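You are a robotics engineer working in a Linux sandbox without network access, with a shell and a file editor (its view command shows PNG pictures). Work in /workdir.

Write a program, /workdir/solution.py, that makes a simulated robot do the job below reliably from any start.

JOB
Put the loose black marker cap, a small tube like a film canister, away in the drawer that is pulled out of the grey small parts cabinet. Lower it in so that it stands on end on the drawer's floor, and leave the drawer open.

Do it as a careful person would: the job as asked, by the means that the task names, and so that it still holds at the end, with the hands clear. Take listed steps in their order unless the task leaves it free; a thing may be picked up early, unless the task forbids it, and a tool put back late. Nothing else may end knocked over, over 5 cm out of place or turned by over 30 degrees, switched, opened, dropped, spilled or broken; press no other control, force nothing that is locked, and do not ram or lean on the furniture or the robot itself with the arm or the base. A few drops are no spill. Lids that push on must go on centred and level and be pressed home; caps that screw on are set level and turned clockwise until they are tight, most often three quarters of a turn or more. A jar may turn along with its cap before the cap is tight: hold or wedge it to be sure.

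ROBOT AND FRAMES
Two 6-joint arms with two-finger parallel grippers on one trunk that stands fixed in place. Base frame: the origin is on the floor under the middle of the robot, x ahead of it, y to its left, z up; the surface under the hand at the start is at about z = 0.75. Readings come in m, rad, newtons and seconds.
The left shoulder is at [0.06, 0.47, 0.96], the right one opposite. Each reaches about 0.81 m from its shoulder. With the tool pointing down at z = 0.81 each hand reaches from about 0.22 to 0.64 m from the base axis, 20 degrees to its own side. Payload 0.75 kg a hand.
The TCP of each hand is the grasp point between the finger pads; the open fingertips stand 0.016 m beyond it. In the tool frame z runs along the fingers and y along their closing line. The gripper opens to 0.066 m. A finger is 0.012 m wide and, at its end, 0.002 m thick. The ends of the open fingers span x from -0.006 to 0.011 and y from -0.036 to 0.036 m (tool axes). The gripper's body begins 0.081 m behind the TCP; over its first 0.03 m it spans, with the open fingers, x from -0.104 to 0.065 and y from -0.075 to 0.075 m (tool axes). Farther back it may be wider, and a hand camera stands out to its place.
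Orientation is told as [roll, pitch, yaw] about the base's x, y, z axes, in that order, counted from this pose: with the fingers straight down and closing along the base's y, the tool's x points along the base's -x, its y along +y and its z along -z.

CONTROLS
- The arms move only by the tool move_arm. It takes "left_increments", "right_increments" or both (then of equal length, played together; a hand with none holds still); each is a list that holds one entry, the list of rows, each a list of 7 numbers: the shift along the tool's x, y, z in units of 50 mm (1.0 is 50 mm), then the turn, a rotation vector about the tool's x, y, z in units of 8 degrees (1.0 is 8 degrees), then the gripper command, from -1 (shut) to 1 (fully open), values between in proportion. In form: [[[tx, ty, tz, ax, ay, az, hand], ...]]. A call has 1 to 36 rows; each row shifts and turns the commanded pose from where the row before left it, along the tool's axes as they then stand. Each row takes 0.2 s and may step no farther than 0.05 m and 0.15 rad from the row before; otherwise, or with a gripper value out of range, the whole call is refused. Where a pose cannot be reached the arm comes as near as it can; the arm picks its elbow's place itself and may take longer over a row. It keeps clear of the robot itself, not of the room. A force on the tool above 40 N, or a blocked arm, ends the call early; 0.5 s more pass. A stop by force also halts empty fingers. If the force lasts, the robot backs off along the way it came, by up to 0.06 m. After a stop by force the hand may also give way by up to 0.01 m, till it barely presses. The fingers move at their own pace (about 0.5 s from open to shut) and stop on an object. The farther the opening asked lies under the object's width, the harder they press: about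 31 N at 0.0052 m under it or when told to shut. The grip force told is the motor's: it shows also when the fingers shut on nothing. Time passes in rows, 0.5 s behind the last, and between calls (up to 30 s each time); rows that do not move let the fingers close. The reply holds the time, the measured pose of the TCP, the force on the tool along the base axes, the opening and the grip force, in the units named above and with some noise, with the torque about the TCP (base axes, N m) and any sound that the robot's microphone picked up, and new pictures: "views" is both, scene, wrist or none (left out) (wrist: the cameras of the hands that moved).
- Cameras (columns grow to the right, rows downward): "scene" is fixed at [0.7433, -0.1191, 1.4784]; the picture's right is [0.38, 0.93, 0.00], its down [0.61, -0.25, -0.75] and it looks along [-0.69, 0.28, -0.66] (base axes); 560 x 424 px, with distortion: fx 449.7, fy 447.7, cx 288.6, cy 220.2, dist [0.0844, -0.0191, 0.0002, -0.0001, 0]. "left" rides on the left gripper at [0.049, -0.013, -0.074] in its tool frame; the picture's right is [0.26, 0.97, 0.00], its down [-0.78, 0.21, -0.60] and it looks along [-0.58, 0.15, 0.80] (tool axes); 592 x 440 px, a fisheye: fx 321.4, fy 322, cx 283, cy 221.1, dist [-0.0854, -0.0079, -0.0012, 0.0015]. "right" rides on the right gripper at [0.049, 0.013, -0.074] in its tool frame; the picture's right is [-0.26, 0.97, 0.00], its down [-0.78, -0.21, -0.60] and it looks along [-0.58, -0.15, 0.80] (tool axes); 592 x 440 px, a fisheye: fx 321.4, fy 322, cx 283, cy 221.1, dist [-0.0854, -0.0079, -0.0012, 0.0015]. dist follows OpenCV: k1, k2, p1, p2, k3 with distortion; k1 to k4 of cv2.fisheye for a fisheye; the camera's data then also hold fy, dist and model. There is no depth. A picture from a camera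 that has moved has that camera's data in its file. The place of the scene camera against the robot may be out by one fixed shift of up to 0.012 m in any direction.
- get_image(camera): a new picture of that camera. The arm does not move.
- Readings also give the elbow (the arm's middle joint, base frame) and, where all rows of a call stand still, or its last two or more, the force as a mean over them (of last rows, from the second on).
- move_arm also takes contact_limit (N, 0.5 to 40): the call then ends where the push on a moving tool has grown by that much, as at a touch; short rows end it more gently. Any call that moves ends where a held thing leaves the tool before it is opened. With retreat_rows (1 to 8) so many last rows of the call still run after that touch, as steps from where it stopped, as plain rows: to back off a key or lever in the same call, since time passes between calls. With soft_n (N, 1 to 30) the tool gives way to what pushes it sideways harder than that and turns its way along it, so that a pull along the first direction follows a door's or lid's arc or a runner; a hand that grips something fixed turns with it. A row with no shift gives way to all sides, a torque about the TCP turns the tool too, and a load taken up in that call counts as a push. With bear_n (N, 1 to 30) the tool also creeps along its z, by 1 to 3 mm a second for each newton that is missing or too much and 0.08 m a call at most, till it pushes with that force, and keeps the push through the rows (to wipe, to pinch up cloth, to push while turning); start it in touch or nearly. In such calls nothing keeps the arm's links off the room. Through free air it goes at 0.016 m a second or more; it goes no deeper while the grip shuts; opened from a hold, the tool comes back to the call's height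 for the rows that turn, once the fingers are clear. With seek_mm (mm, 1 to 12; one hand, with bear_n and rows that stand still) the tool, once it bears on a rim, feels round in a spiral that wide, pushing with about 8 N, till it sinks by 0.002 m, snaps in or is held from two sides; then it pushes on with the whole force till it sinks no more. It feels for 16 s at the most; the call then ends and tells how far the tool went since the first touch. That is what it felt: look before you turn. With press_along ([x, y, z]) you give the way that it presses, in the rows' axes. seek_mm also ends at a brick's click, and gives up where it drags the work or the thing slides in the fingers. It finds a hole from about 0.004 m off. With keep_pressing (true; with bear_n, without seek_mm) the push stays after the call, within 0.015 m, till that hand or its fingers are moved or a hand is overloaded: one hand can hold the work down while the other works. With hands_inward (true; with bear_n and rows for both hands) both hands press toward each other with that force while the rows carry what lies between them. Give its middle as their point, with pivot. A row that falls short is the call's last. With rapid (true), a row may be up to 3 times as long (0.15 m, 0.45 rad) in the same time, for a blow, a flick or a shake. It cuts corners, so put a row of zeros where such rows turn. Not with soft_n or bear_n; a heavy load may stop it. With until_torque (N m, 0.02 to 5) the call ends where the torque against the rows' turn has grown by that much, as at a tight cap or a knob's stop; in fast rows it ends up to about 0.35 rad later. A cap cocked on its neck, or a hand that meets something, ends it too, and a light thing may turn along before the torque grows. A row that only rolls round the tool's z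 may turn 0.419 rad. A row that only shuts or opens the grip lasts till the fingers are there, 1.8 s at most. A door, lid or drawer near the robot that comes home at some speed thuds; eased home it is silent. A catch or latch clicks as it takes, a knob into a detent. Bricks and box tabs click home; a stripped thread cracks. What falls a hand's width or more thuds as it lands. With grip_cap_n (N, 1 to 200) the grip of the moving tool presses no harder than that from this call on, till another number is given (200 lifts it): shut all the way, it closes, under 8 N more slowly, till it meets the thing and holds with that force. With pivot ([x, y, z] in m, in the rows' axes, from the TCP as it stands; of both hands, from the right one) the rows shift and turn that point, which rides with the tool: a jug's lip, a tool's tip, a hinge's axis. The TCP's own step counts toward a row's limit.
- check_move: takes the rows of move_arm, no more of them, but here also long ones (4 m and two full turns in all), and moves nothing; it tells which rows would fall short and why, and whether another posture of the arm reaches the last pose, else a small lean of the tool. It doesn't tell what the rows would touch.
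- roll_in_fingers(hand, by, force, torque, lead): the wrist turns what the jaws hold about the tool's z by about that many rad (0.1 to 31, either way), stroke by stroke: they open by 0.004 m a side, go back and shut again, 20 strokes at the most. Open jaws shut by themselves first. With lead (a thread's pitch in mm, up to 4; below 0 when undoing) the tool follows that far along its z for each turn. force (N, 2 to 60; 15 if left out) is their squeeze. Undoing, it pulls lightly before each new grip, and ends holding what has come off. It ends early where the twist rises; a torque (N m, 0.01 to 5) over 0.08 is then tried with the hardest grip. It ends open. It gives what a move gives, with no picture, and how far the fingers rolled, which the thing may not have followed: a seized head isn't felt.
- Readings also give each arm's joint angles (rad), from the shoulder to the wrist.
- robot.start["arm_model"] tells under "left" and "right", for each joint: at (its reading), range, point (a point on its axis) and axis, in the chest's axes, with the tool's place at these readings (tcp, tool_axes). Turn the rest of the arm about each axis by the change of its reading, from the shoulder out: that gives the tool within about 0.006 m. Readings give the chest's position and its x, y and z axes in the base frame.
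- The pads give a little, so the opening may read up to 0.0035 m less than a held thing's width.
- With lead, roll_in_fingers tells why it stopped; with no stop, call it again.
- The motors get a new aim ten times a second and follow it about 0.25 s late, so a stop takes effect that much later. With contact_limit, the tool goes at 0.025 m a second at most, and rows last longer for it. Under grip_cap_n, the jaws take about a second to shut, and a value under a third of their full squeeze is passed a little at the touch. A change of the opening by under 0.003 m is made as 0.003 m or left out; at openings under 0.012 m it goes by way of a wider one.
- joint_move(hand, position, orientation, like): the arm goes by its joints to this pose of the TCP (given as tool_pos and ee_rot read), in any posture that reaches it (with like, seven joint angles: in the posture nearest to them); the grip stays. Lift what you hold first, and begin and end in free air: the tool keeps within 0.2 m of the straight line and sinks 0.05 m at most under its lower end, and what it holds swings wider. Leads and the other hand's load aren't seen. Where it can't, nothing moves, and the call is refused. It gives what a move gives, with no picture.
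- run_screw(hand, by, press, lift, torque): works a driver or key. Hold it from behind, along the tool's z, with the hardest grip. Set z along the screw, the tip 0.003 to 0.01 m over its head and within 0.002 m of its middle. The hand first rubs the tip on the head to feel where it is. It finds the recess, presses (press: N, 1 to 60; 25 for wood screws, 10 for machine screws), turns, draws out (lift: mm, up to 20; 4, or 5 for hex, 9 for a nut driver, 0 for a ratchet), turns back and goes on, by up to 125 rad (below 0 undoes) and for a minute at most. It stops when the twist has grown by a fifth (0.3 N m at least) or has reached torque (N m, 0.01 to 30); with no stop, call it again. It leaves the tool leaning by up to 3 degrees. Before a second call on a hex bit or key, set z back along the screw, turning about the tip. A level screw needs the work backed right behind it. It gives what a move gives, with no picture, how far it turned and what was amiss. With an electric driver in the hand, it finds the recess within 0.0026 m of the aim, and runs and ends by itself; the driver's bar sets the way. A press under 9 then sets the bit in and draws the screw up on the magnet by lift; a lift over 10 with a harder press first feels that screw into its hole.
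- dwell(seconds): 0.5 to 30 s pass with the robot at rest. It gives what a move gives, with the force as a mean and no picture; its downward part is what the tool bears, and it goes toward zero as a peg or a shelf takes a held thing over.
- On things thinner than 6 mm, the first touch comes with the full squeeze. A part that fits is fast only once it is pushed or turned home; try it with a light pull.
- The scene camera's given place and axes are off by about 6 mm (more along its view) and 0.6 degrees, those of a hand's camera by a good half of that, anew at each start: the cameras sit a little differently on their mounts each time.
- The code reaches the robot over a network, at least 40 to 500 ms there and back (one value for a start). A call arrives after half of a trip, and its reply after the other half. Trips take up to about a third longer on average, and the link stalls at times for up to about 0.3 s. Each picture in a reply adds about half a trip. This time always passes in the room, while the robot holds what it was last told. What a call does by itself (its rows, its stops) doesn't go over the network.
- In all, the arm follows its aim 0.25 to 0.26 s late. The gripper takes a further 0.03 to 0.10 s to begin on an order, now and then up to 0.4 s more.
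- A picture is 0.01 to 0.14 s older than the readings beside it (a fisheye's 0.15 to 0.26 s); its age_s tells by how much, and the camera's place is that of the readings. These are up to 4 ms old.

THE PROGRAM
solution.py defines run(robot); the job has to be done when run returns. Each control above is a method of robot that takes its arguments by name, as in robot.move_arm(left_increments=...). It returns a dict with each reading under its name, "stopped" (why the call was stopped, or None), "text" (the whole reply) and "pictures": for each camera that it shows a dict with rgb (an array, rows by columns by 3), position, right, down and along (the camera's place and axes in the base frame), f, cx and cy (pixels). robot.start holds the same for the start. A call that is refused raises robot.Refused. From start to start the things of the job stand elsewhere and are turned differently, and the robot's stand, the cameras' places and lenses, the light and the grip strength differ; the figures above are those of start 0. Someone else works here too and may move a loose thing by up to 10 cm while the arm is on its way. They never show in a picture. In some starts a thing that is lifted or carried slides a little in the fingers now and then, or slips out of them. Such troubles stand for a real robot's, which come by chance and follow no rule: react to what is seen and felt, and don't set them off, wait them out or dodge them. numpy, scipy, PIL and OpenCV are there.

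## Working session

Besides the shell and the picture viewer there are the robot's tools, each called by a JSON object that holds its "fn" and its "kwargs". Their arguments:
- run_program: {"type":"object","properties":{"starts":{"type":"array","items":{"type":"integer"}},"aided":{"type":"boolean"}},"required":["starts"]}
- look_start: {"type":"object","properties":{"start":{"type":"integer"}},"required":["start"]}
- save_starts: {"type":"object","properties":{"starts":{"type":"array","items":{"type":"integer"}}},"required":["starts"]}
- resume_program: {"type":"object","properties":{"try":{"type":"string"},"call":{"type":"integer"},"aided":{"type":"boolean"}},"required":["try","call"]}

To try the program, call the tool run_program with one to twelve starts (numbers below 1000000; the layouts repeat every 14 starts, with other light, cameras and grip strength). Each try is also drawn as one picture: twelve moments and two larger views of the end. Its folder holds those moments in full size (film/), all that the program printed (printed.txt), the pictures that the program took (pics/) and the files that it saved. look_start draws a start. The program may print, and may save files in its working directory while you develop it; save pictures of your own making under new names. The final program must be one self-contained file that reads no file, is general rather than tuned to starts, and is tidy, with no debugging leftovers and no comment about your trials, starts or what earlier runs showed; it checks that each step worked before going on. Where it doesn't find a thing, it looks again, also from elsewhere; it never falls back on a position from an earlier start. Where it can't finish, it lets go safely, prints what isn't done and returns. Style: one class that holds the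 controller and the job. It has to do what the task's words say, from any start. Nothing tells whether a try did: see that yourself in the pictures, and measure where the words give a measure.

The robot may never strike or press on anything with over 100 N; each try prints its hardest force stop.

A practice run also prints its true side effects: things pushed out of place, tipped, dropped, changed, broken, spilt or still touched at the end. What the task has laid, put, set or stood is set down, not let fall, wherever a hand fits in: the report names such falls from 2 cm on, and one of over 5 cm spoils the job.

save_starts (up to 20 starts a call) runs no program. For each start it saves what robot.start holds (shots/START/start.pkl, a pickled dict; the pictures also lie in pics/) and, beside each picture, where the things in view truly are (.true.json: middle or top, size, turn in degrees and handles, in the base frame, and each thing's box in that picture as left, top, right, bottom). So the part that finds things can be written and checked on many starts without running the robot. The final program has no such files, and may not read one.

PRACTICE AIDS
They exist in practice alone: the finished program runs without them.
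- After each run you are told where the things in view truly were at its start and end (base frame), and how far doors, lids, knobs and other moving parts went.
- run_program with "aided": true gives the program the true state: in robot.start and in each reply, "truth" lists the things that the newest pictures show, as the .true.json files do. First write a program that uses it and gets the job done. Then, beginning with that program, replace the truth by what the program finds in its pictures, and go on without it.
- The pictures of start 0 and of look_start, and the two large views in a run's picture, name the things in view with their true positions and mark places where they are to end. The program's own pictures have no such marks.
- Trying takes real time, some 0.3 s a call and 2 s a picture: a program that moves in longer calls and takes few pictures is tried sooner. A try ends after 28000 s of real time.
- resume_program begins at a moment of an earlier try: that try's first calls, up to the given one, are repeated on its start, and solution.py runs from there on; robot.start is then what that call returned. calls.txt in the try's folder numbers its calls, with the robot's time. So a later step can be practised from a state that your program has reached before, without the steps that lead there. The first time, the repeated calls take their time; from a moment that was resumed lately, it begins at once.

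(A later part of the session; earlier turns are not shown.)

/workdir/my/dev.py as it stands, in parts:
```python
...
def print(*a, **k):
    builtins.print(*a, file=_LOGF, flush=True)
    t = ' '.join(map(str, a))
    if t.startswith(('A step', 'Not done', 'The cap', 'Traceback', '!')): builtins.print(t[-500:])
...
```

{"fn": "run_program", "kwargs": {"starts": [830256,854603,829250,932025,348604,338987,939490,873173,341776,172853,819640,556889]}}

```text
start 830256: the program ran to its end; ended at 96 s after 49 calls; force stops 0; side effects: none; picture: runs/021_start830256/film.png
truly, at the start (base frame, m): marker cap middle [0.37, -0.059, 0.773], turned 90.0 degrees; upper right parts drawer middle [0.371, 0.177, 0.865], slid to 0.13 (shut 0.0, open 0.14); white thermo-hygrometer middle [0.55, 0.316, 0.96], turned 132.0 degrees; upper left parts drawer middle [0.501, 0.325, 0.865], slid to 0.0 (shut 0.0, open 0.14); grey small parts cabinet middle [0.51, 0.251, 0.837], turned 90.0 degrees; lower right parts drawer middle [0.501, 0.177, 0.78], slid to 0.0 (shut 0.0, open 0.14); lower left parts drawer middle [0.501, 0.325, 0.78], slid to 0.0 (shut 0.0, open 0.14)
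truly, at the end (base frame, m): marker cap middle [0.348, 0.182, 0.868], turned 65.0 degrees; upper right parts drawer middle [0.372, 0.177, 0.865], slid to 0.1294 (shut 0.0, open 0.14); white thermo-hygrometer middle [0.55, 0.316, 0.96], turned 132.0 degrees; upper left parts drawer middle [0.501, 0.325, 0.865], slid to 0.0 (shut 0.0, open 0.14); blue crate middle [0.42, 0.611, 0.852], turned 90.0 degrees; dark red crate middle [0.52, -0.53, 0.86], turned 90.0 degrees; grey small parts cabinet middle [0.51, 0.251, 0.837], turned 90.0 degrees; lower left parts drawer middle [0.501, 0.325, 0.78], slid to 0.0 (shut 0.0, open 0.14); lower right parts drawer middle [0.501, 0.177, 0.78], slid to 0.0 (shut 0.0, open 0.14)
truly, parts that move: upper right parts drawer slides from 0 (shut) to 140 (open) mm: 130 at the start, 129.4 to 130 on the way, 129.4 at the end; upper left parts drawer slides from 0 (shut) to 140 (open) mm: 0 at the start, 0 to 0 on the way, 0 at the end; lower right parts drawer slides from 0 (shut) to 140 (open) mm: 0 at the start, 0 to 0 on the way, 0 at the end; lower left parts drawer slides from 0 (shut) to 140 (open) mm: 0 at the start, 0 to 0 on the way, 0 at the end
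The cap stands in the open drawer.

start 854603: the program ran to its end; ended at 176 s after 85 calls; force stops 0; side effects: none; picture: runs/021_start854603/film.png
truly, at the start (base frame, m): marker cap middle [0.469, -0.06, 0.773], turned 90.0 degrees; upper right parts drawer middle [0.47, 0.176, 0.865], slid to 0.13 (shut 0.0, open 0.14); white thermo-hygrometer middle [0.649, 0.315, 0.96], turned 132.0 degrees; upper left parts drawer middle [0.6, 0.324, 0.865], slid to 0.0 (shut 0.0, open 0.14); grey small parts cabinet middle [0.609, 0.25, 0.837], turned 90.0 degrees
truly, at the end (base frame, m): marker cap middle [0.432, 0.175, 0.868], turned -172.0 degrees; upper right parts drawer middle [0.47, 0.176, 0.865], slid to 0.1298 (shut 0.0, open 0.14); dark red crate middle [0.57, -0.48, 0.86], turned 90.0 degrees; white thermo-hygrometer middle [0.649, 0.315, 0.96], turned 132.0 degrees; upper left parts drawer middle [0.6, 0.324, 0.865], slid to 0.0 (shut 0.0, open 0.14); blue crate middle [0.519, 0.61, 0.852], turned 90.0 degrees
truly, parts that move: upper right parts drawer slides from 0 (shut) to 140 (open) mm: 130 at the start, 129.8 to 130 on the way, 129.8 at the end; upper left parts drawer slides from 0 (shut) to 140 (open) mm: 0 at the start, 0 to 0 on the way, 0 at the end; lower left parts drawer slides from 0 (shut) to 140 (open) mm: 0 at the start, 0 to 0 on the way, 0 at the end; lower right parts drawer slides from 0 (shut) to 140 (open) mm: 0 at the start, 0 to 0 on the way, 0 at the end
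The cap stands in the open drawer.

start 829250: the program ran to its end; ended at 104 s after 55 calls; force stops 0; side effects: none; picture: runs/021_start829250/film.png
truly, at the start (base frame, m): marker cap middle [0.37, -0.04, 0.773], turned 90.0 degrees; upper right parts drawer middle [0.371, 0.196, 0.865], slid to 0.13 (shut 0.0, open 0.14); white thermo-hygrometer middle [0.55, 0.335, 0.96], turned 132.0 degrees; upper left parts drawer middle [0.501, 0.344, 0.865], slid to 0.0 (shut 0.0, open 0.14); grey small parts cabinet middle [0.51, 0.27, 0.837], turned 90.0 degrees; lower right parts drawer middle [0.501, 0.196, 0.78], slid to 0.0 (shut 0.0, open 0.14); lower left parts drawer middle [0.501, 0.344, 0.78], slid to 0.0 (shut 0.0, open 0.14)
truly, at the end (base frame, m): marker cap middle [0.341, 0.196, 0.868], turned 148.0 degrees; upper right parts drawer middle [0.372, 0.196, 0.865], slid to 0.129 (shut 0.0, open 0.14); white thermo-hygrometer middle [0.55, 0.335, 0.96], turned 132.0 degrees; upper left parts drawer middle [0.501, 0.344, 0.865], slid to 0.0 (shut 0.0, open 0.14); dark red crate middle [0.52, -0.53, 0.86], turned 90.0 degrees; blue crate middle [0.42, 0.63, 0.852], turned 90.0 degrees; grey small parts cabinet middle [0.51, 0.27, 0.837], turned 90.0 degrees; lower left parts drawer middle [0.501, 0.344, 0.78], slid to 0.0 (shut 0.0, open 0.14); lower right parts drawer middle [0.501, 0.196, 0.78], slid to 0.0 (shut 0.0, open 0.14)
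truly, parts that move: upper right parts drawer slides from 0 (shut) to 140 (open) mm: 130 at the start, 129 to 130 on the way, 129 at the end; upper left parts drawer slides from 0 (shut) to 140 (open) mm: 0 at the start, 0 to 0 on the way, 0 at the end; lower right parts drawer slides from 0 (shut) to 140 (open) mm: 0 at the start, 0 to 0 on the way, 0 at the end; lower left parts drawer slides from 0 (shut) to 140 (open) mm: 0 at the start, 0 to 0 on the way, 0 at the end
The cap stands in the open drawer.

start 932025: the program ran to its end; ended at 112 s after 53 calls; force stops 0; side effects: none; picture: runs/021_start932025/film.png
truly, at the start (base frame, m): marker cap middle [0.42, -0.202, 0.773], turned 90.0 degrees; upper right parts drawer middle [0.421, 0.034, 0.865], slid to 0.13 (shut 0.0, open 0.14); white thermo-hygrometer middle [0.6, 0.173, 0.96], turned 132.0 degrees; upper left parts drawer middle [0.551, 0.182, 0.865], slid to 0.0 (shut 0.0, open 0.14); grey small parts cabinet middle [0.56, 0.108, 0.837], turned 90.0 degrees; lower left parts drawer middle [0.551, 0.182, 0.78], slid to 0.0 (shut 0.0, open 0.14)
truly, at the end (base frame, m): marker cap middle [0.385, 0.034, 0.868], turned 173.0 degrees; upper right parts drawer middle [0.421, 0.034, 0.865], slid to 0.1304 (shut 0.0, open 0.14); blue crate middle [0.47, 0.468, 0.852], turned 90.0 degrees; dark red crate middle [0.57, -0.53, 0.86], turned 90.0 degrees; white thermo-hygrometer middle [0.6, 0.173, 0.96], turned 132.0 degrees; upper left parts drawer middle [0.551, 0.182, 0.865], slid to 0.0 (shut 0.0, open 0.14)
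truly, parts that move: upper right parts drawer slides from 0 (shut) to 140 (open) mm: 130 at the start, 130 to 130.5 on the way, 130.4 at the end; upper left parts drawer slides from 0 (shut) to 140 (open) mm: 0 at the start, 0 to 0 on the way, 0 at the end; lower left parts drawer slides from 0 (shut) to 140 (open) mm: 0 at the start, 0 to 0 on the way, 0 at the end; lower right parts drawer slides from 0 (shut) to 140 (open) mm: 0 at the start, 0 to 0 on the way, 0 at the end
The cap stands in the open drawer.

start 348604: the program ran to its end; ended at 167 s after 93 calls; force stops 0; side effects: none; picture: runs/021_start348604/film.png
truly, at the start (base frame, m): marker cap middle [0.553, -0.06, 0.773], turned 90.0 degrees; upper right parts drawer middle [0.554, 0.176, 0.865], slid to 0.13 (shut 0.0, open 0.14)
truly, at the end (base frame, m): marker cap middle [0.528, 0.175, 0.868], turned 162.0 degrees; upper right parts drawer middle [0.556, 0.176, 0.865], slid to 0.1284 (shut 0.0, open 0.14); dark red crate middle [0.52, -0.48, 0.86], turned 90.0 degrees
truly, parts that move: upper right parts drawer slides from 0 (shut) to 140 (open) mm: 130 at the start, 128.4 to 130 on the way, 128.4 at the end; upper left parts drawer slides from 0 (shut) to 140 (open) mm: 0 at the start, 0 to 0 on the way, 0 at the end; lower left parts drawer slides from 0 (shut) to 140 (open) mm: 0 at the start, 0 to 0 on the way, 0 at the end; lower right parts drawer slides from 0 (shut) to 140 (open) mm: 0 at the start, 0 to 0 on the way, 0 at the end
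The cap stands in the open drawer.

start 338987: the program ran to its end; ended at 88 s after 50 calls; force stops 0; side effects: none; picture: runs/021_start338987/film.png
truly, at the start (base frame, m): marker cap middle [0.37, -0.233, 0.773], turned 90.0 degrees; upper right parts drawer middle [0.371, 0.003, 0.865], slid to 0.13 (shut 0.0, open 0.14); blue crate middle [0.42, 0.437, 0.852], turned 90.0 degrees; dark red crate middle [0.52, -0.58, 0.86], turned 90.0 degrees; small open cardboard box middle [0.453, 0.784, 0.867], turned 90.0 degrees; white thermo-hygrometer middle [0.55, 0.142, 0.96], turned 132.0 degrees
truly, at the end (base frame, m): marker cap middle [0.346, -0.01, 0.868], turned 150.0 degrees; upper right parts drawer middle [0.37, 0.003, 0.865], slid to 0.1311 (shut 0.0, open 0.14); blue crate middle [0.42, 0.437, 0.852], turned 90.0 degrees; dark red crate middle [0.52, -0.58, 0.86], turned 90.0 degrees; white thermo-hygrometer middle [0.55, 0.142, 0.96], turned 132.0 degrees; upper left parts drawer middle [0.501, 0.151, 0.865], slid to 0.0 (shut 0.0, open 0.14)
truly, parts that move: upper right parts drawer slides from 0 (shut) to 140 (open) mm: 130 at the start, 130 to 131.2 on the way, 131.1 at the end; upper left parts drawer slides from 0 (shut) to 140 (open) mm: 0 at the start, 0 to 0 on the way, 0 at the end; lower right parts drawer slides from 0 (shut) to 140 (open) mm: 0 at the start, 0 to 0 on the way, 0 at the end; lower left parts drawer slides from 0 (shut) to 140 (open) mm: 0 at the start, 0 to 0 on the way, 0 at the end
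The cap stands in the open drawer.

start 939490: the program ran to its end; ended at 114 s after 52 calls; force stops 0; side effects: none; picture: runs/021_start939490/film.png
truly, at the start (base frame, m): marker cap middle [0.341, -0.16, 0.773], turned 90.0 degrees; upper right parts drawer middle [0.342, 0.076, 0.865], slid to 0.13 (shut 0.0, open 0.14); white thermo-hygrometer middle [0.521, 0.215, 0.96], turned 132.0 degrees; upper left parts drawer middle [0.472, 0.224, 0.865], slid to 0.0 (shut 0.0, open 0.14); grey small parts cabinet middle [0.481, 0.15, 0.837], turned 90.0 degrees; lower right parts drawer middle [0.472, 0.076, 0.78], slid to 0.0 (shut 0.0, open 0.14); lower left parts drawer middle [0.472, 0.224, 0.78], slid to 0.0 (shut 0.0, open 0.14)
truly, at the end (base frame, m): marker cap middle [0.313, 0.076, 0.868], turned 124.0 degrees; upper right parts drawer middle [0.342, 0.076, 0.865], slid to 0.1299 (shut 0.0, open 0.14); blue crate middle [0.391, 0.51, 0.852], turned 90.0 degrees; white thermo-hygrometer middle [0.521, 0.215, 0.96], turned 132.0 degrees; upper left parts drawer middle [0.472, 0.224, 0.865], slid to 0.0 (shut 0.0, open 0.14); lower left parts drawer middle [0.472, 0.224, 0.78], slid to 0.0 (shut 0.0, open 0.14); dark red crate middle [0.57, -0.58, 0.86], turned 90.0 degrees; grey small parts cabinet middle [0.481, 0.15, 0.837], turned 90.0 degrees
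truly, parts that move: upper right parts drawer slides from 0 (shut) to 140 (open) mm: 130 at the start, 129.7 to 130 on the way, 129.9 at the end; upper left parts drawer slides from 0 (shut) to 140 (open) mm: 0 at the start, 0 to 0 on the way, 0 at the end; lower right parts drawer slides from 0 (shut) to 140 (open) mm: 0 at the start, 0 to 0 on the way, 0 at the end; lower left parts drawer slides from 0 (shut) to 140 (open) mm: 0 at the start, 0 to 0 on the way, 0 at the end
The cap stands in the open drawer.

start 873173: the program ran to its end; ended at 177 s after 82 calls; force stops 0; side effects: none; picture: runs/021_start873173/film.png
truly, at the start (base frame, m): marker cap middle [0.417, -0.11, 0.773], turned 90.0 degrees; upper right parts drawer middle [0.418, 0.126, 0.865], slid to 0.13 (shut 0.0, open 0.14); white thermo-hygrometer middle [0.597, 0.265, 0.96], turned 132.0 degrees; upper left parts drawer middle [0.548, 0.274, 0.865], slid to 0.0 (shut 0.0, open 0.14); grey small parts cabinet middle [0.557, 0.2, 0.837], turned 90.0 degrees; lower right parts drawer middle [0.548, 0.126, 0.78], slid to 0.0 (shut 0.0, open 0.14)
truly, at the end (base frame, m): marker cap middle [0.389, 0.127, 0.868], turned 152.0 degrees; upper right parts drawer middle [0.418, 0.126, 0.865], slid to 0.1302 (shut 0.0, open 0.14); blue crate middle [0.467, 0.56, 0.852], turned 90.0 degrees; white thermo-hygrometer middle [0.597, 0.265, 0.96], turned 132.0 degrees; dark red crate middle [0.52, -0.53, 0.86], turned 90.0 degrees; upper left parts drawer middle [0.548, 0.274, 0.865], slid to 0.0 (shut 0.0, open 0.14); lower left parts drawer middle [0.548, 0.274, 0.78], slid to 0.0 (shut 0.0, open 0.14); grey small parts cabinet middle [0.557, 0.2, 0.837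], turned 90.0 degrees
truly, parts that move: upper right parts drawer slides from 0 (shut) to 140 (open) mm: 130 at the start, 129.5 to 130.2 on the way, 130.2 at the end; upper left parts drawer slides from 0 (shut) to 140 (open) mm: 0 at the start, 0 to 0 on the way, 0 at the end; lower right parts drawer slides from 0 (shut) to 140 (open) mm: 0 at the start, 0 to 0 on the way, 0 at the end; lower left parts drawer slides from 0 (shut) to 140 (open) mm: 0 at the start, 0 to 0 on the way, 0 at the end
The cap stands in the open drawer.

start 341776: the program ran to its end; ended at 181 s after 80 calls; force stops 0; side effects: none; picture: runs/021_start341776/film.png
truly, at the start (base frame, m): marker cap middle [0.37, -0.122, 0.773], turned 90.0 degrees; upper right parts drawer middle [0.371, 0.114, 0.865], slid to 0.13 (shut 0.0, open 0.14); white thermo-hygrometer middle [0.55, 0.253, 0.96], turned 132.0 degrees; upper left parts drawer middle [0.501, 0.262, 0.865], slid to 0.0 (shut 0.0, open 0.14); grey small parts cabinet middle [0.51, 0.188, 0.837], turned 90.0 degrees; lower right parts drawer middle [0.501, 0.114, 0.78], slid to 0.0 (shut 0.0, open 0.14); lower left parts drawer middle [0.501, 0.262, 0.78], slid to 0.0 (shut 0.0, open 0.14)
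truly, at the end (base frame, m): marker cap middle [0.344, 0.127, 0.868], turned 52.0 degrees; upper right parts drawer middle [0.372, 0.114, 0.865], slid to 0.1293 (shut 0.0, open 0.14); blue crate middle [0.42, 0.548, 0.852], turned 90.0 degrees; white thermo-hygrometer middle [0.55, 0.253, 0.96], turned 132.0 degrees; upper left parts drawer middle [0.501, 0.262, 0.865], slid to 0.0 (shut 0.0, open 0.14); dark red crate middle [0.52, -0.58, 0.86], turned 90.0 degrees; lower left parts drawer middle [0.501, 0.262, 0.78], slid to 0.0 (shut 0.0, open 0.14); grey small parts cabinet middle [0.51, 0.188, 0.837], turned 90.0 degrees
truly, parts that move: upper right parts drawer slides from 0 (shut) to 140 (open) mm: 130 at the start, 129.3 to 130 on the way, 129.3 at the end; upper left parts drawer slides from 0 (shut) to 140 (open) mm: 0 at the start, 0 to 0 on the way, 0 at the end; lower right parts drawer slides from 0 (shut) to 140 (open) mm: 0 at the start, 0 to 0 on the way, 0 at the end; lower left parts drawer slides from 0 (shut) to 140 (open) mm: 0 at the start, 0 to 0 on the way, 0 at the end
The cap stands in the open drawer.

start 172853: the program ran to its end; ended at 165 s after 83 calls; force stops 0; side effects: none; picture: runs/021_start172853/film.png
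truly, at the start (base frame, m): marker cap middle [0.455, -0.11, 0.773], turned 90.0 degrees; upper right parts drawer middle [0.456, 0.126, 0.865], slid to 0.13 (shut 0.0, open 0.14); white thermo-hygrometer middle [0.635, 0.265, 0.96], turned 132.0 degrees; upper left parts drawer middle [0.586, 0.274, 0.865], slid to 0.0 (shut 0.0, open 0.14); grey small parts cabinet middle [0.595, 0.2, 0.837], turned 90.0 degrees
truly, at the end (base frame, m): marker cap middle [0.428, 0.126, 0.868], turned 51.0 degrees; upper right parts drawer middle [0.456, 0.126, 0.865], slid to 0.13 (shut 0.0, open 0.14); dark red crate middle [0.52, -0.53, 0.86], turned 90.0 degrees; blue crate middle [0.505, 0.56, 0.852], turned 90.0 degrees; white thermo-hygrometer middle [0.635, 0.265, 0.96], turned 132.0 degrees; upper left parts drawer middle [0.586, 0.274, 0.865], slid to 0.0 (shut 0.0, open 0.14)
truly, parts that move: upper right parts drawer slides from 0 (shut) to 140 (open) mm: 130 at the start, 130 to 130.5 on the way, 130 at the end; upper left parts drawer slides from 0 (shut) to 140 (open) mm: 0 at the start, 0 to 0 on the way, 0 at the end; lower left parts drawer slides from 0 (shut) to 140 (open) mm: 0 at the start, 0 to 0 on the way, 0 at the end; lower right parts drawer slides from 0 (shut) to 140 (open) mm: 0 at the start, 0 to 0 on the way, 0 at the end
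The cap stands in the open drawer.

start 819640: the program ran to its end; ended at 86 s after 46 calls; force stops 0; side effects: none; picture: runs/021_start819640/film.png
truly, at the start (base frame, m): marker cap middle [0.37, -0.002, 0.773], turned 90.0 degrees; upper right parts drawer middle [0.371, 0.234, 0.865], slid to 0.13 (shut 0.0, open 0.14); white thermo-hygrometer middle [0.55, 0.373, 0.96], turned 132.0 degrees; upper left parts drawer middle [0.501, 0.382, 0.865], slid to 0.0 (shut 0.0, open 0.14); grey small parts cabinet middle [0.51, 0.308, 0.837], turned 90.0 degrees; lower right parts drawer middle [0.501, 0.234, 0.78], slid to 0.0 (shut 0.0, open 0.14)
truly, at the end (base frame, m): marker cap middle [0.335, 0.236, 0.868], turned 153.0 degrees; upper right parts drawer middle [0.373, 0.234, 0.865], slid to 0.1284 (shut 0.0, open 0.14); white thermo-hygrometer middle [0.55, 0.373, 0.96], turned 132.0 degrees; upper left parts drawer middle [0.501, 0.382, 0.865], slid to 0.0 (shut 0.0, open 0.14); grey small parts cabinet middle [0.51, 0.308, 0.837], turned 90.0 degrees; dark red crate middle [0.52, -0.58, 0.86], turned 90.0 degrees; lower left parts drawer middle [0.501, 0.382, 0.78], slid to 0.0 (shut 0.0, open 0.14); blue crate middle [0.42, 0.668, 0.852], turned 90.0 degrees; lower right parts drawer middle [0.501, 0.234, 0.78], slid to 0.0 (shut 0.0, open 0.14)
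truly, parts that move: upper right parts drawer slides from 0 (shut) to 140 (open) mm: 130 at the start, 128.4 to 130 on the way, 128.4 at the end; upper left parts drawer slides from 0 (shut) to 140 (open) mm: 0 at the start, 0 to 0 on the way, 0 at the end; lower right parts drawer slides from 0 (shut) to 140 (open) mm: 0 at the start, 0 to 0 on the way, 0 at the end; lower left parts drawer slides from 0 (shut) to 140 (open) mm: 0 at the start, 0 to 0 on the way, 0 at the end
The cap stands in the open drawer.

start 556889: the program ran to its end; ended at 157 s after 83 calls; force stops 0; side effects: none; picture: runs/021_start556889/film.png
truly, at the start (base frame, m): marker cap middle [0.503, -0.11, 0.773], turned 90.0 degrees; upper right parts drawer middle [0.504, 0.126, 0.865], slid to 0.13 (shut 0.0, open 0.14); white thermo-hygrometer middle [0.683, 0.265, 0.96], turned 132.0 degrees; upper left parts drawer middle [0.634, 0.274, 0.865], slid to 0.0 (shut 0.0, open 0.14); grey small parts cabinet middle [0.643, 0.2, 0.837], turned 90.0 degrees
truly, at the end (base frame, m): marker cap middle [0.466, 0.125, 0.868], turned -167.0 degrees; upper right parts drawer middle [0.505, 0.126, 0.865], slid to 0.1297 (shut 0.0, open 0.14); dark red crate middle [0.52, -0.53, 0.86], turned 90.0 degrees; blue crate middle [0.553, 0.56, 0.852], turned 90.0 degrees; white thermo-hygrometer middle [0.683, 0.265, 0.96], turned 132.0 degrees; upper left parts drawer middle [0.634, 0.274, 0.865], slid to 0.0 (shut 0.0, open 0.14)
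truly, parts that move: upper right parts drawer slides from 0 (shut) to 140 (open) mm: 130 at the start, 129.7 to 130.3 on the way, 129.7 at the end; upper left parts drawer slides from 0 (shut) to 140 (open) mm: 0 at the start, 0 to 0 on the way, 0 at the end; lower left parts drawer slides from 0 (shut) to 140 (open) mm: 0 at the start, 0 to 0 on the way, 0 at the end; lower right parts drawer slides from 0 (shut) to 140 (open) mm: 0 at the start, 0 to 0 on the way, 0 at the end
The cap stands in the open drawer.
```

{"fn": "run_program", "kwargs": {"starts": [260342,166529,76986,727091,831378,289145,27668,969715]}}

```text
start 260342: the program ran to its end; ended at 190 s after 91 calls; force stops 0; side effects: none; picture: runs/022_start260342/film.png
truly, at the start (base frame, m): marker cap middle [0.433, -0.11, 0.773], turned 90.0 degrees; upper right parts drawer middle [0.434, 0.126, 0.865], slid to 0.13 (shut 0.0, open 0.14); white thermo-hygrometer middle [0.613, 0.265, 0.96], turned 132.0 degrees; upper left parts drawer middle [0.564, 0.274, 0.865], slid to 0.0 (shut 0.0, open 0.14); grey small parts cabinet middle [0.573, 0.2, 0.837], turned 90.0 degrees
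truly, at the end (base frame, m): marker cap middle [0.413, 0.126, 0.868], turned -105.0 degrees; upper right parts drawer middle [0.435, 0.126, 0.865], slid to 0.1296 (shut 0.0, open 0.14); blue crate middle [0.483, 0.56, 0.852], turned 90.0 degrees; white thermo-hygrometer middle [0.613, 0.265, 0.96], turned 132.0 degrees; upper left parts drawer middle [0.564, 0.274, 0.865], slid to 0.0 (shut 0.0, open 0.14); dark red crate middle [0.62, -0.53, 0.86], turned 90.0 degrees; lower left parts drawer middle [0.564, 0.274, 0.78], slid to 0.0 (shut 0.0, open 0.14); grey small parts cabinet middle [0.573, 0.2, 0.837], turned 90.0 degrees
truly, parts that move: upper right parts drawer slides from 0 (shut) to 140 (open) mm: 130 at the start, 129.6 to 130.1 on the way, 129.6 at the end; upper left parts drawer slides from 0 (shut) to 140 (open) mm: 0 at the start, 0 to 0 on the way, 0 at the end; lower left parts drawer slides from 0 (shut) to 140 (open) mm: 0 at the start, 0 to 0 on the way, 0 at the end; lower right parts drawer slides from 0 (shut) to 140 (open) mm: 0 at the start, 0 to 0 on the way, 0 at the end
The cap stands in the open drawer.

start 166529: the program ran to its end; ended at 185 s after 80 calls; force stops 0; side effects: none; picture: runs/022_start166529/film.png
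truly, at the start (base frame, m): marker cap middle [0.39, -0.11, 0.773], turned 90.0 degrees; upper right parts drawer middle [0.391, 0.126, 0.865], slid to 0.13 (shut 0.0, open 0.14); white thermo-hygrometer middle [0.57, 0.265, 0.96], turned 132.0 degrees; upper left parts drawer middle [0.521, 0.274, 0.865], slid to 0.0 (shut 0.0, open 0.14); grey small parts cabinet middle [0.53, 0.2, 0.837], turned 90.0 degrees; lower right parts drawer middle [0.521, 0.126, 0.78], slid to 0.0 (shut 0.0, open 0.14); lower left parts drawer middle [0.521, 0.274, 0.78], slid to 0.0 (shut 0.0, open 0.14)
truly, at the end (base frame, m): marker cap middle [0.364, 0.138, 0.868], turned 61.0 degrees; upper right parts drawer middle [0.391, 0.126, 0.865], slid to 0.1302 (shut 0.0, open 0.14); white thermo-hygrometer middle [0.57, 0.265, 0.96], turned 132.0 degrees; blue crate middle [0.44, 0.56, 0.852], turned 90.0 degrees; upper left parts drawer middle [0.521, 0.274, 0.865], slid to 0.0 (shut 0.0, open 0.14); dark red crate middle [0.57, -0.53, 0.86], turned 90.0 degrees; grey small parts cabinet middle [0.53, 0.2, 0.837], turned 90.0 degrees; lower left parts drawer middle [0.521, 0.274, 0.78], slid to 0.0 (shut 0.0, open 0.14)
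truly, parts that move: upper right parts drawer slides from 0 (shut) to 140 (open) mm: 130 at the start, 130 to 130.4 on the way, 130.2 at the end; upper left parts drawer slides from 0 (shut) to 140 (open) mm: 0 at the start, 0 to 0 on the way, 0 at the end; lower right parts drawer slides from 0 (shut) to 140 (open) mm: 0 at the start, 0 to 0 on the way, 0 at the end; lower left parts drawer slides from 0 (shut) to 140 (open) mm: 0 at the start, 0 to 0 on the way, 0 at the end
The cap stands in the open drawer.

start 76986: the program ran to its end; ended at 84 s after 47 calls; force stops 0; side effects: none; picture: runs/022_start76986/film.png
truly, at the start (base frame, m): marker cap middle [0.37, -0.059, 0.773], turned 90.0 degrees; upper right parts drawer middle [0.371, 0.177, 0.865], slid to 0.13 (shut 0.0, open 0.14); white thermo-hygrometer middle [0.55, 0.316, 0.96], turned 132.0 degrees; upper left parts drawer middle [0.501, 0.325, 0.865], slid to 0.0 (shut 0.0, open 0.14); grey small parts cabinet middle [0.51, 0.251, 0.837], turned 90.0 degrees; lower right parts drawer middle [0.501, 0.177, 0.78], slid to 0.0 (shut 0.0, open 0.14); lower left parts drawer middle [0.501, 0.325, 0.78], slid to 0.0 (shut 0.0, open 0.14)
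truly, at the end (base frame, m): marker cap middle [0.342, 0.178, 0.868], turned 145.0 degrees; upper right parts drawer middle [0.372, 0.177, 0.865], slid to 0.1293 (shut 0.0, open 0.14); white thermo-hygrometer middle [0.55, 0.316, 0.96], turned 132.0 degrees; upper left parts drawer middle [0.501, 0.325, 0.865], slid to 0.0 (shut 0.0, open 0.14); blue crate middle [0.42, 0.611, 0.852], turned 90.0 degrees; dark red crate middle [0.52, -0.53, 0.86], turned 90.0 degrees; grey small parts cabinet middle [0.51, 0.251, 0.837], turned 90.0 degrees; lower left parts drawer middle [0.501, 0.325, 0.78], slid to 0.0 (shut 0.0, open 0.14); lower right parts drawer middle [0.501, 0.177, 0.78], slid to 0.0 (shut 0.0, open 0.14)
truly, parts that move: upper right parts drawer slides from 0 (shut) to 140 (open) mm: 130 at the start, 129.3 to 130 on the way, 129.3 at the end; upper left parts drawer slides from 0 (shut) to 140 (open) mm: 0 at the start, 0 to 0 on the way, 0 at the end; lower right parts drawer slides from 0 (shut) to 140 (open) mm: 0 at the start, 0 to 0 on the way, 0 at the end; lower left parts drawer slides from 0 (shut) to 140 (open) mm: 0 at the start, 0 to 0 on the way, 0 at the end
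The cap stands in the open drawer.

start 727091: the program ran to its end; ended at 183 s after 96 calls; force stops 0; side effects: none; picture: runs/022_start727091/film.png
truly, at the start (base frame, m): marker cap middle [0.469, -0.06, 0.773], turned 90.0 degrees; upper right parts drawer middle [0.47, 0.176, 0.865], slid to 0.13 (shut 0.0, open 0.14); white thermo-hygrometer middle [0.649, 0.315, 0.96], turned 132.0 degrees; upper left parts drawer middle [0.6, 0.324, 0.865], slid to 0.0 (shut 0.0, open 0.14); grey small parts cabinet middle [0.609, 0.25, 0.837], turned 90.0 degrees
truly, at the end (base frame, m): marker cap middle [0.432, 0.175, 0.868], turned -173.0 degrees; upper right parts drawer middle [0.471, 0.176, 0.865], slid to 0.1289 (shut 0.0, open 0.14); dark red crate middle [0.57, -0.48, 0.86], turned 90.0 degrees; white thermo-hygrometer middle [0.649, 0.315, 0.96], turned 132.0 degrees; upper left parts drawer middle [0.6, 0.324, 0.865], slid to 0.0 (shut 0.0, open 0.14); blue crate middle [0.519, 0.61, 0.852], turned 90.0 degrees
truly, parts that move: upper right parts drawer slides from 0 (shut) to 140 (open) mm: 130 at the start, 128.8 to 130 on the way, 128.9 at the end; upper left parts drawer slides from 0 (shut) to 140 (open) mm: 0 at the start, 0 to 0 on the way, 0 at the end; lower left parts drawer slides from 0 (shut) to 140 (open) mm: 0 at the start, 0 to 0 on the way, 0 at the end; lower right parts drawer slides from 0 (shut) to 140 (open) mm: 0 at the start, 0 to 0 on the way, 0 at the end
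The cap stands in the open drawer.

start 831378: the program ran to its end; ended at 89 s after 49 calls; force stops 0; side effects: none; picture: runs/022_start831378/film.png
truly, at the start (base frame, m): marker cap middle [0.37, -0.04, 0.773], turned 90.0 degrees; upper right parts drawer middle [0.371, 0.196, 0.865], slid to 0.13 (shut 0.0, open 0.14); white thermo-hygrometer middle [0.55, 0.335, 0.96], turned 132.0 degrees; upper left parts drawer middle [0.501, 0.344, 0.865], slid to 0.0 (shut 0.0, open 0.14); grey small parts cabinet middle [0.51, 0.27, 0.837], turned 90.0 degrees; lower right parts drawer middle [0.501, 0.196, 0.78], slid to 0.0 (shut 0.0, open 0.14); lower left parts drawer middle [0.501, 0.344, 0.78], slid to 0.0 (shut 0.0, open 0.14)
truly, at the end (base frame, m): marker cap middle [0.341, 0.197, 0.868], turned 147.0 degrees; upper right parts drawer middle [0.372, 0.196, 0.865], slid to 0.1297 (shut 0.0, open 0.14); white thermo-hygrometer middle [0.55, 0.335, 0.96], turned 132.0 degrees; upper left parts drawer middle [0.501, 0.344, 0.865], slid to 0.0 (shut 0.0, open 0.14); dark red crate middle [0.52, -0.53, 0.86], turned 90.0 degrees; blue crate middle [0.42, 0.63, 0.852], turned 90.0 degrees; grey small parts cabinet middle [0.51, 0.27, 0.837], turned 90.0 degrees; lower left parts drawer middle [0.501, 0.344, 0.78], slid to 0.0 (shut 0.0, open 0.14); lower right parts drawer middle [0.501, 0.196, 0.78], slid to 0.0 (shut 0.0, open 0.14)
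truly, parts that move: upper right parts drawer slides from 0 (shut) to 140 (open) mm: 130 at the start, 129.7 to 130 on the way, 129.7 at the end; upper left parts drawer slides from 0 (shut) to 140 (open) mm: 0 at the start, 0 to 0 on the way, 0 at the end; lower right parts drawer slides from 0 (shut) to 140 (open) mm: 0 at the start, 0 to 0 on the way, 0 at the end; lower left parts drawer slides from 0 (shut) to 140 (open) mm: 0 at the start, 0 to 0 on the way, 0 at the end
The cap stands in the open drawer.

start 289145: the program ran to its end; ended at 113 s after 56 calls; force stops 0; side effects: none; picture: runs/022_start289145/film.png
truly, at the start (base frame, m): marker cap middle [0.42, -0.202, 0.773], turned 90.0 degrees; upper right parts drawer middle [0.421, 0.034, 0.865], slid to 0.13 (shut 0.0, open 0.14); blue crate middle [0.47, 0.468, 0.852], turned 90.0 degrees; white thermo-hygrometer middle [0.6, 0.173, 0.96], turned 132.0 degrees; upper left parts drawer middle [0.551, 0.182, 0.865], slid to 0.0 (shut 0.0, open 0.14); small open cardboard box middle [0.503, 0.815, 0.867], turned 90.0 degrees; dark red crate middle [0.57, -0.53, 0.86], turned 90.0 degrees
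truly, at the end (base frame, m): marker cap middle [0.385, 0.032, 0.868], turned 109.0 degrees; upper right parts drawer middle [0.421, 0.034, 0.865], slid to 0.1302 (shut 0.0, open 0.14); blue crate middle [0.47, 0.468, 0.852], turned 90.0 degrees; dark red crate middle [0.57, -0.53, 0.86], turned 90.0 degrees; white thermo-hygrometer middle [0.6, 0.173, 0.96], turned 132.0 degrees; upper left parts drawer middle [0.551, 0.182, 0.865], slid to 0.0 (shut 0.0, open 0.14)
truly, parts that move: upper right parts drawer slides from 0 (shut) to 140 (open) mm: 130 at the start, 130 to 130.4 on the way, 130.2 at the end; upper left parts drawer slides from 0 (shut) to 140 (open) mm: 0 at the start, 0 to 0 on the way, 0 at the end; lower right parts drawer slides from 0 (shut) to 140 (open) mm: 0 at the start, 0 to 0 on the way, 0 at the end; lower left parts drawer slides from 0 (shut) to 140 (open) mm: 0 at the start, 0 to 0 on the way, 0 at the end
The cap stands in the open drawer.

start 27668: the program ran to its end; ended at 188 s after 82 calls; force stops 0; side effects: none; picture: runs/022_start27668/film.png
truly, at the start (base frame, m): marker cap middle [0.553, -0.06, 0.773], turned 90.0 degrees; upper right parts drawer middle [0.554, 0.176, 0.865], slid to 0.13 (shut 0.0, open 0.14)
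truly, at the end (base frame, m): marker cap middle [0.528, 0.176, 0.868], turned 161.0 degrees; upper right parts drawer middle [0.554, 0.176, 0.865], slid to 0.13 (shut 0.0, open 0.14); dark red crate middle [0.52, -0.48, 0.86], turned 90.0 degrees
truly, parts that move: upper right parts drawer slides from 0 (shut) to 140 (open) mm: 130 at the start, 129.9 to 130 on the way, 130 at the end; upper left parts drawer slides from 0 (shut) to 140 (open) mm: 0 at the start, 0 to 0 on the way, 0 at the end; lower left parts drawer slides from 0 (shut) to 140 (open) mm: 0 at the start, 0 to 0 on the way, 0 at the end; lower right parts drawer slides from 0 (shut) to 140 (open) mm: 0 at the start, 0 to 0 on the way, 0 at the end
The cap stands in the open drawer.

start 969715: the program ran to its end; ended at 106 s after 52 calls; force stops 0; side effects: none; picture: runs/022_start969715/film.png
truly, at the start (base frame, m): marker cap middle [0.37, -0.233, 0.773], turned 90.0 degrees; upper right parts drawer middle [0.371, 0.003, 0.865], slid to 0.13 (shut 0.0, open 0.14); white thermo-hygrometer middle [0.55, 0.142, 0.96], turned 132.0 degrees; upper left parts drawer middle [0.501, 0.151, 0.865], slid to 0.0 (shut 0.0, open 0.14); grey small parts cabinet middle [0.51, 0.077, 0.837], turned 90.0 degrees; lower right parts drawer middle [0.501, 0.003, 0.78], slid to 0.0 (shut 0.0, open 0.14); dark red crate middle [0.52, -0.58, 0.86], turned 90.0 degrees; lower left parts drawer middle [0.501, 0.151, 0.78], slid to 0.0 (shut 0.0, open 0.14)
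truly, at the end (base frame, m): marker cap middle [0.345, -0.01, 0.868], turned 132.0 degrees; upper right parts drawer middle [0.372, 0.003, 0.865], slid to 0.1297 (shut 0.0, open 0.14); blue crate middle [0.42, 0.437, 0.852], turned 90.0 degrees; dark red crate middle [0.52, -0.58, 0.86], turned 90.0 degrees; white thermo-hygrometer middle [0.55, 0.142, 0.96], turned 132.0 degrees; upper left parts drawer middle [0.501, 0.151, 0.865], slid to 0.0 (shut 0.0, open 0.14)
truly, parts that move: upper right parts drawer slides from 0 (shut) to 140 (open) mm: 130 at the start, 129.7 to 130 on the way, 129.7 at the end; upper left parts drawer slides from 0 (shut) to 140 (open) mm: 0 at the start, 0 to 0 on the way, 0 at the end; lower right parts drawer slides from 0 (shut) to 140 (open) mm: 0 at the start, 0 to 0 on the way, 0 at the end; lower left parts drawer slides from 0 (shut) to 140 (open) mm: 0 at the start, 0 to 0 on the way, 0 at the end
The cap stands in the open drawer.
```

```bash
cd /workdir; cmp solution.py my/final_candidate.py && python3 - <<'E'
import glob
from PIL import Image, ImageDraw
ims=[]
for d in sorted(glob.glob('runs/02[12]_*')):
    im=Image.open(d+'/film.png').convert('RGB').crop((56,600,584,1000)).resize((330,250)); ImageDraw.Draw(im).text((4,4),d[9:],fill=(255,255,0)); ims.append(im)
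S=Image.new('RGB',(330*5,250*4))
for i,im in enumerate(ims): S.paste(im,(i%5*330,i//5*250))
S.save('my/ends.png'); print(len(ims))
E
```

```text
20
```

View /workdir/my/ends.png

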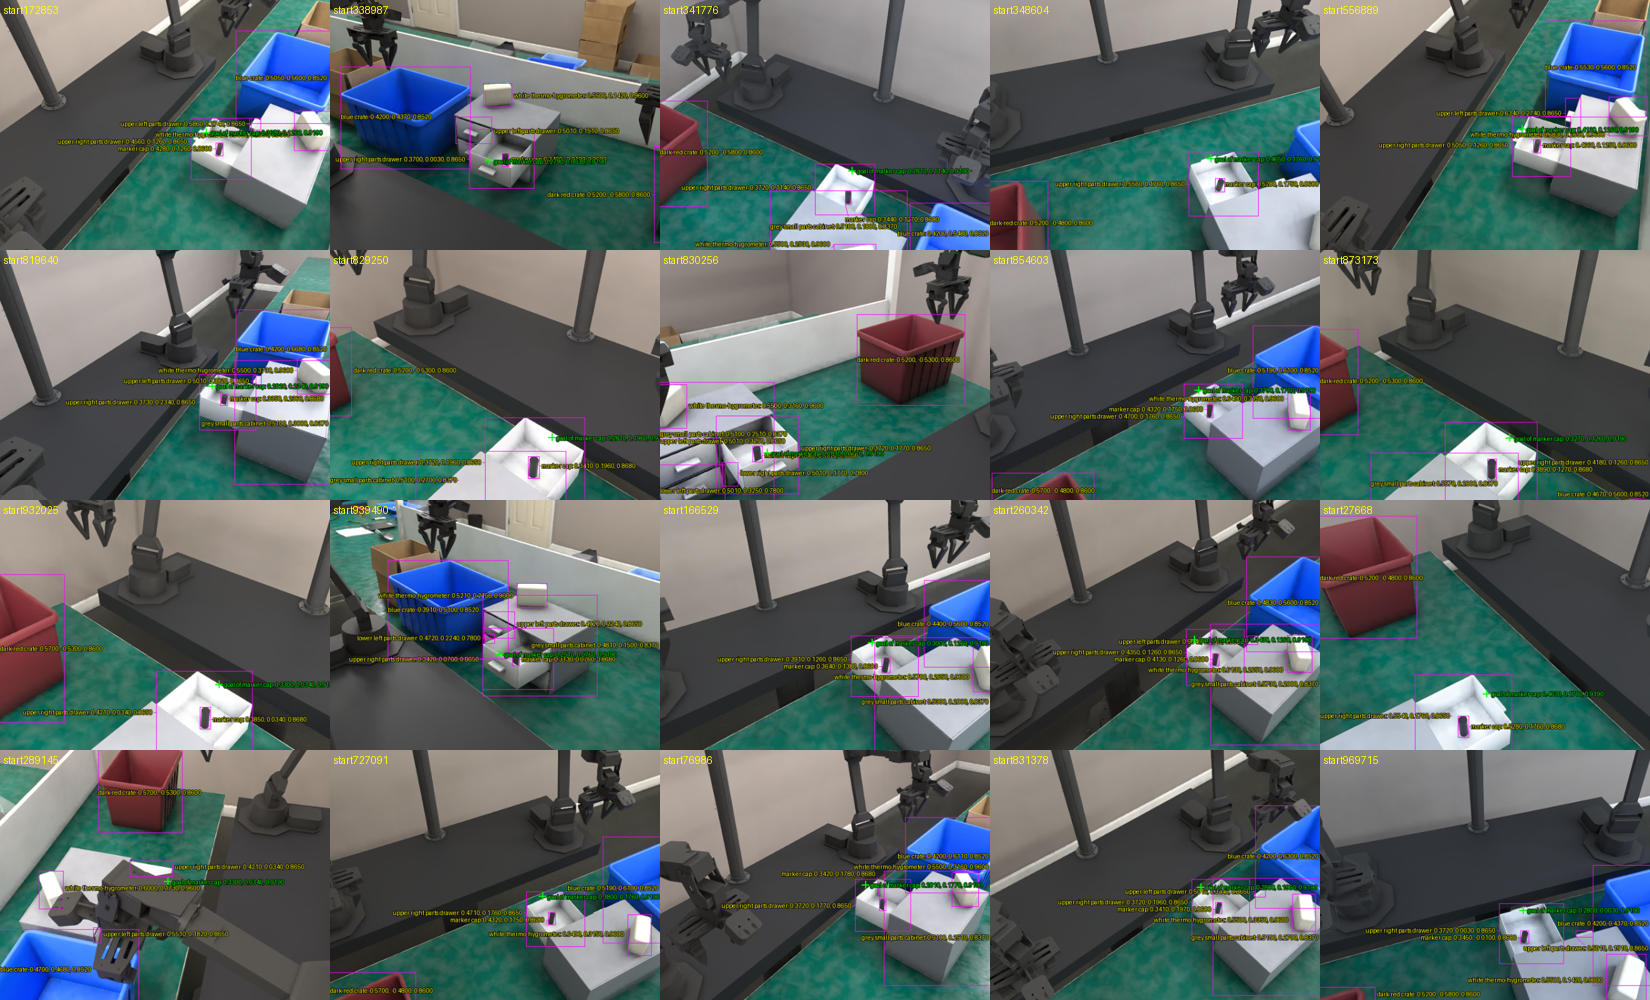

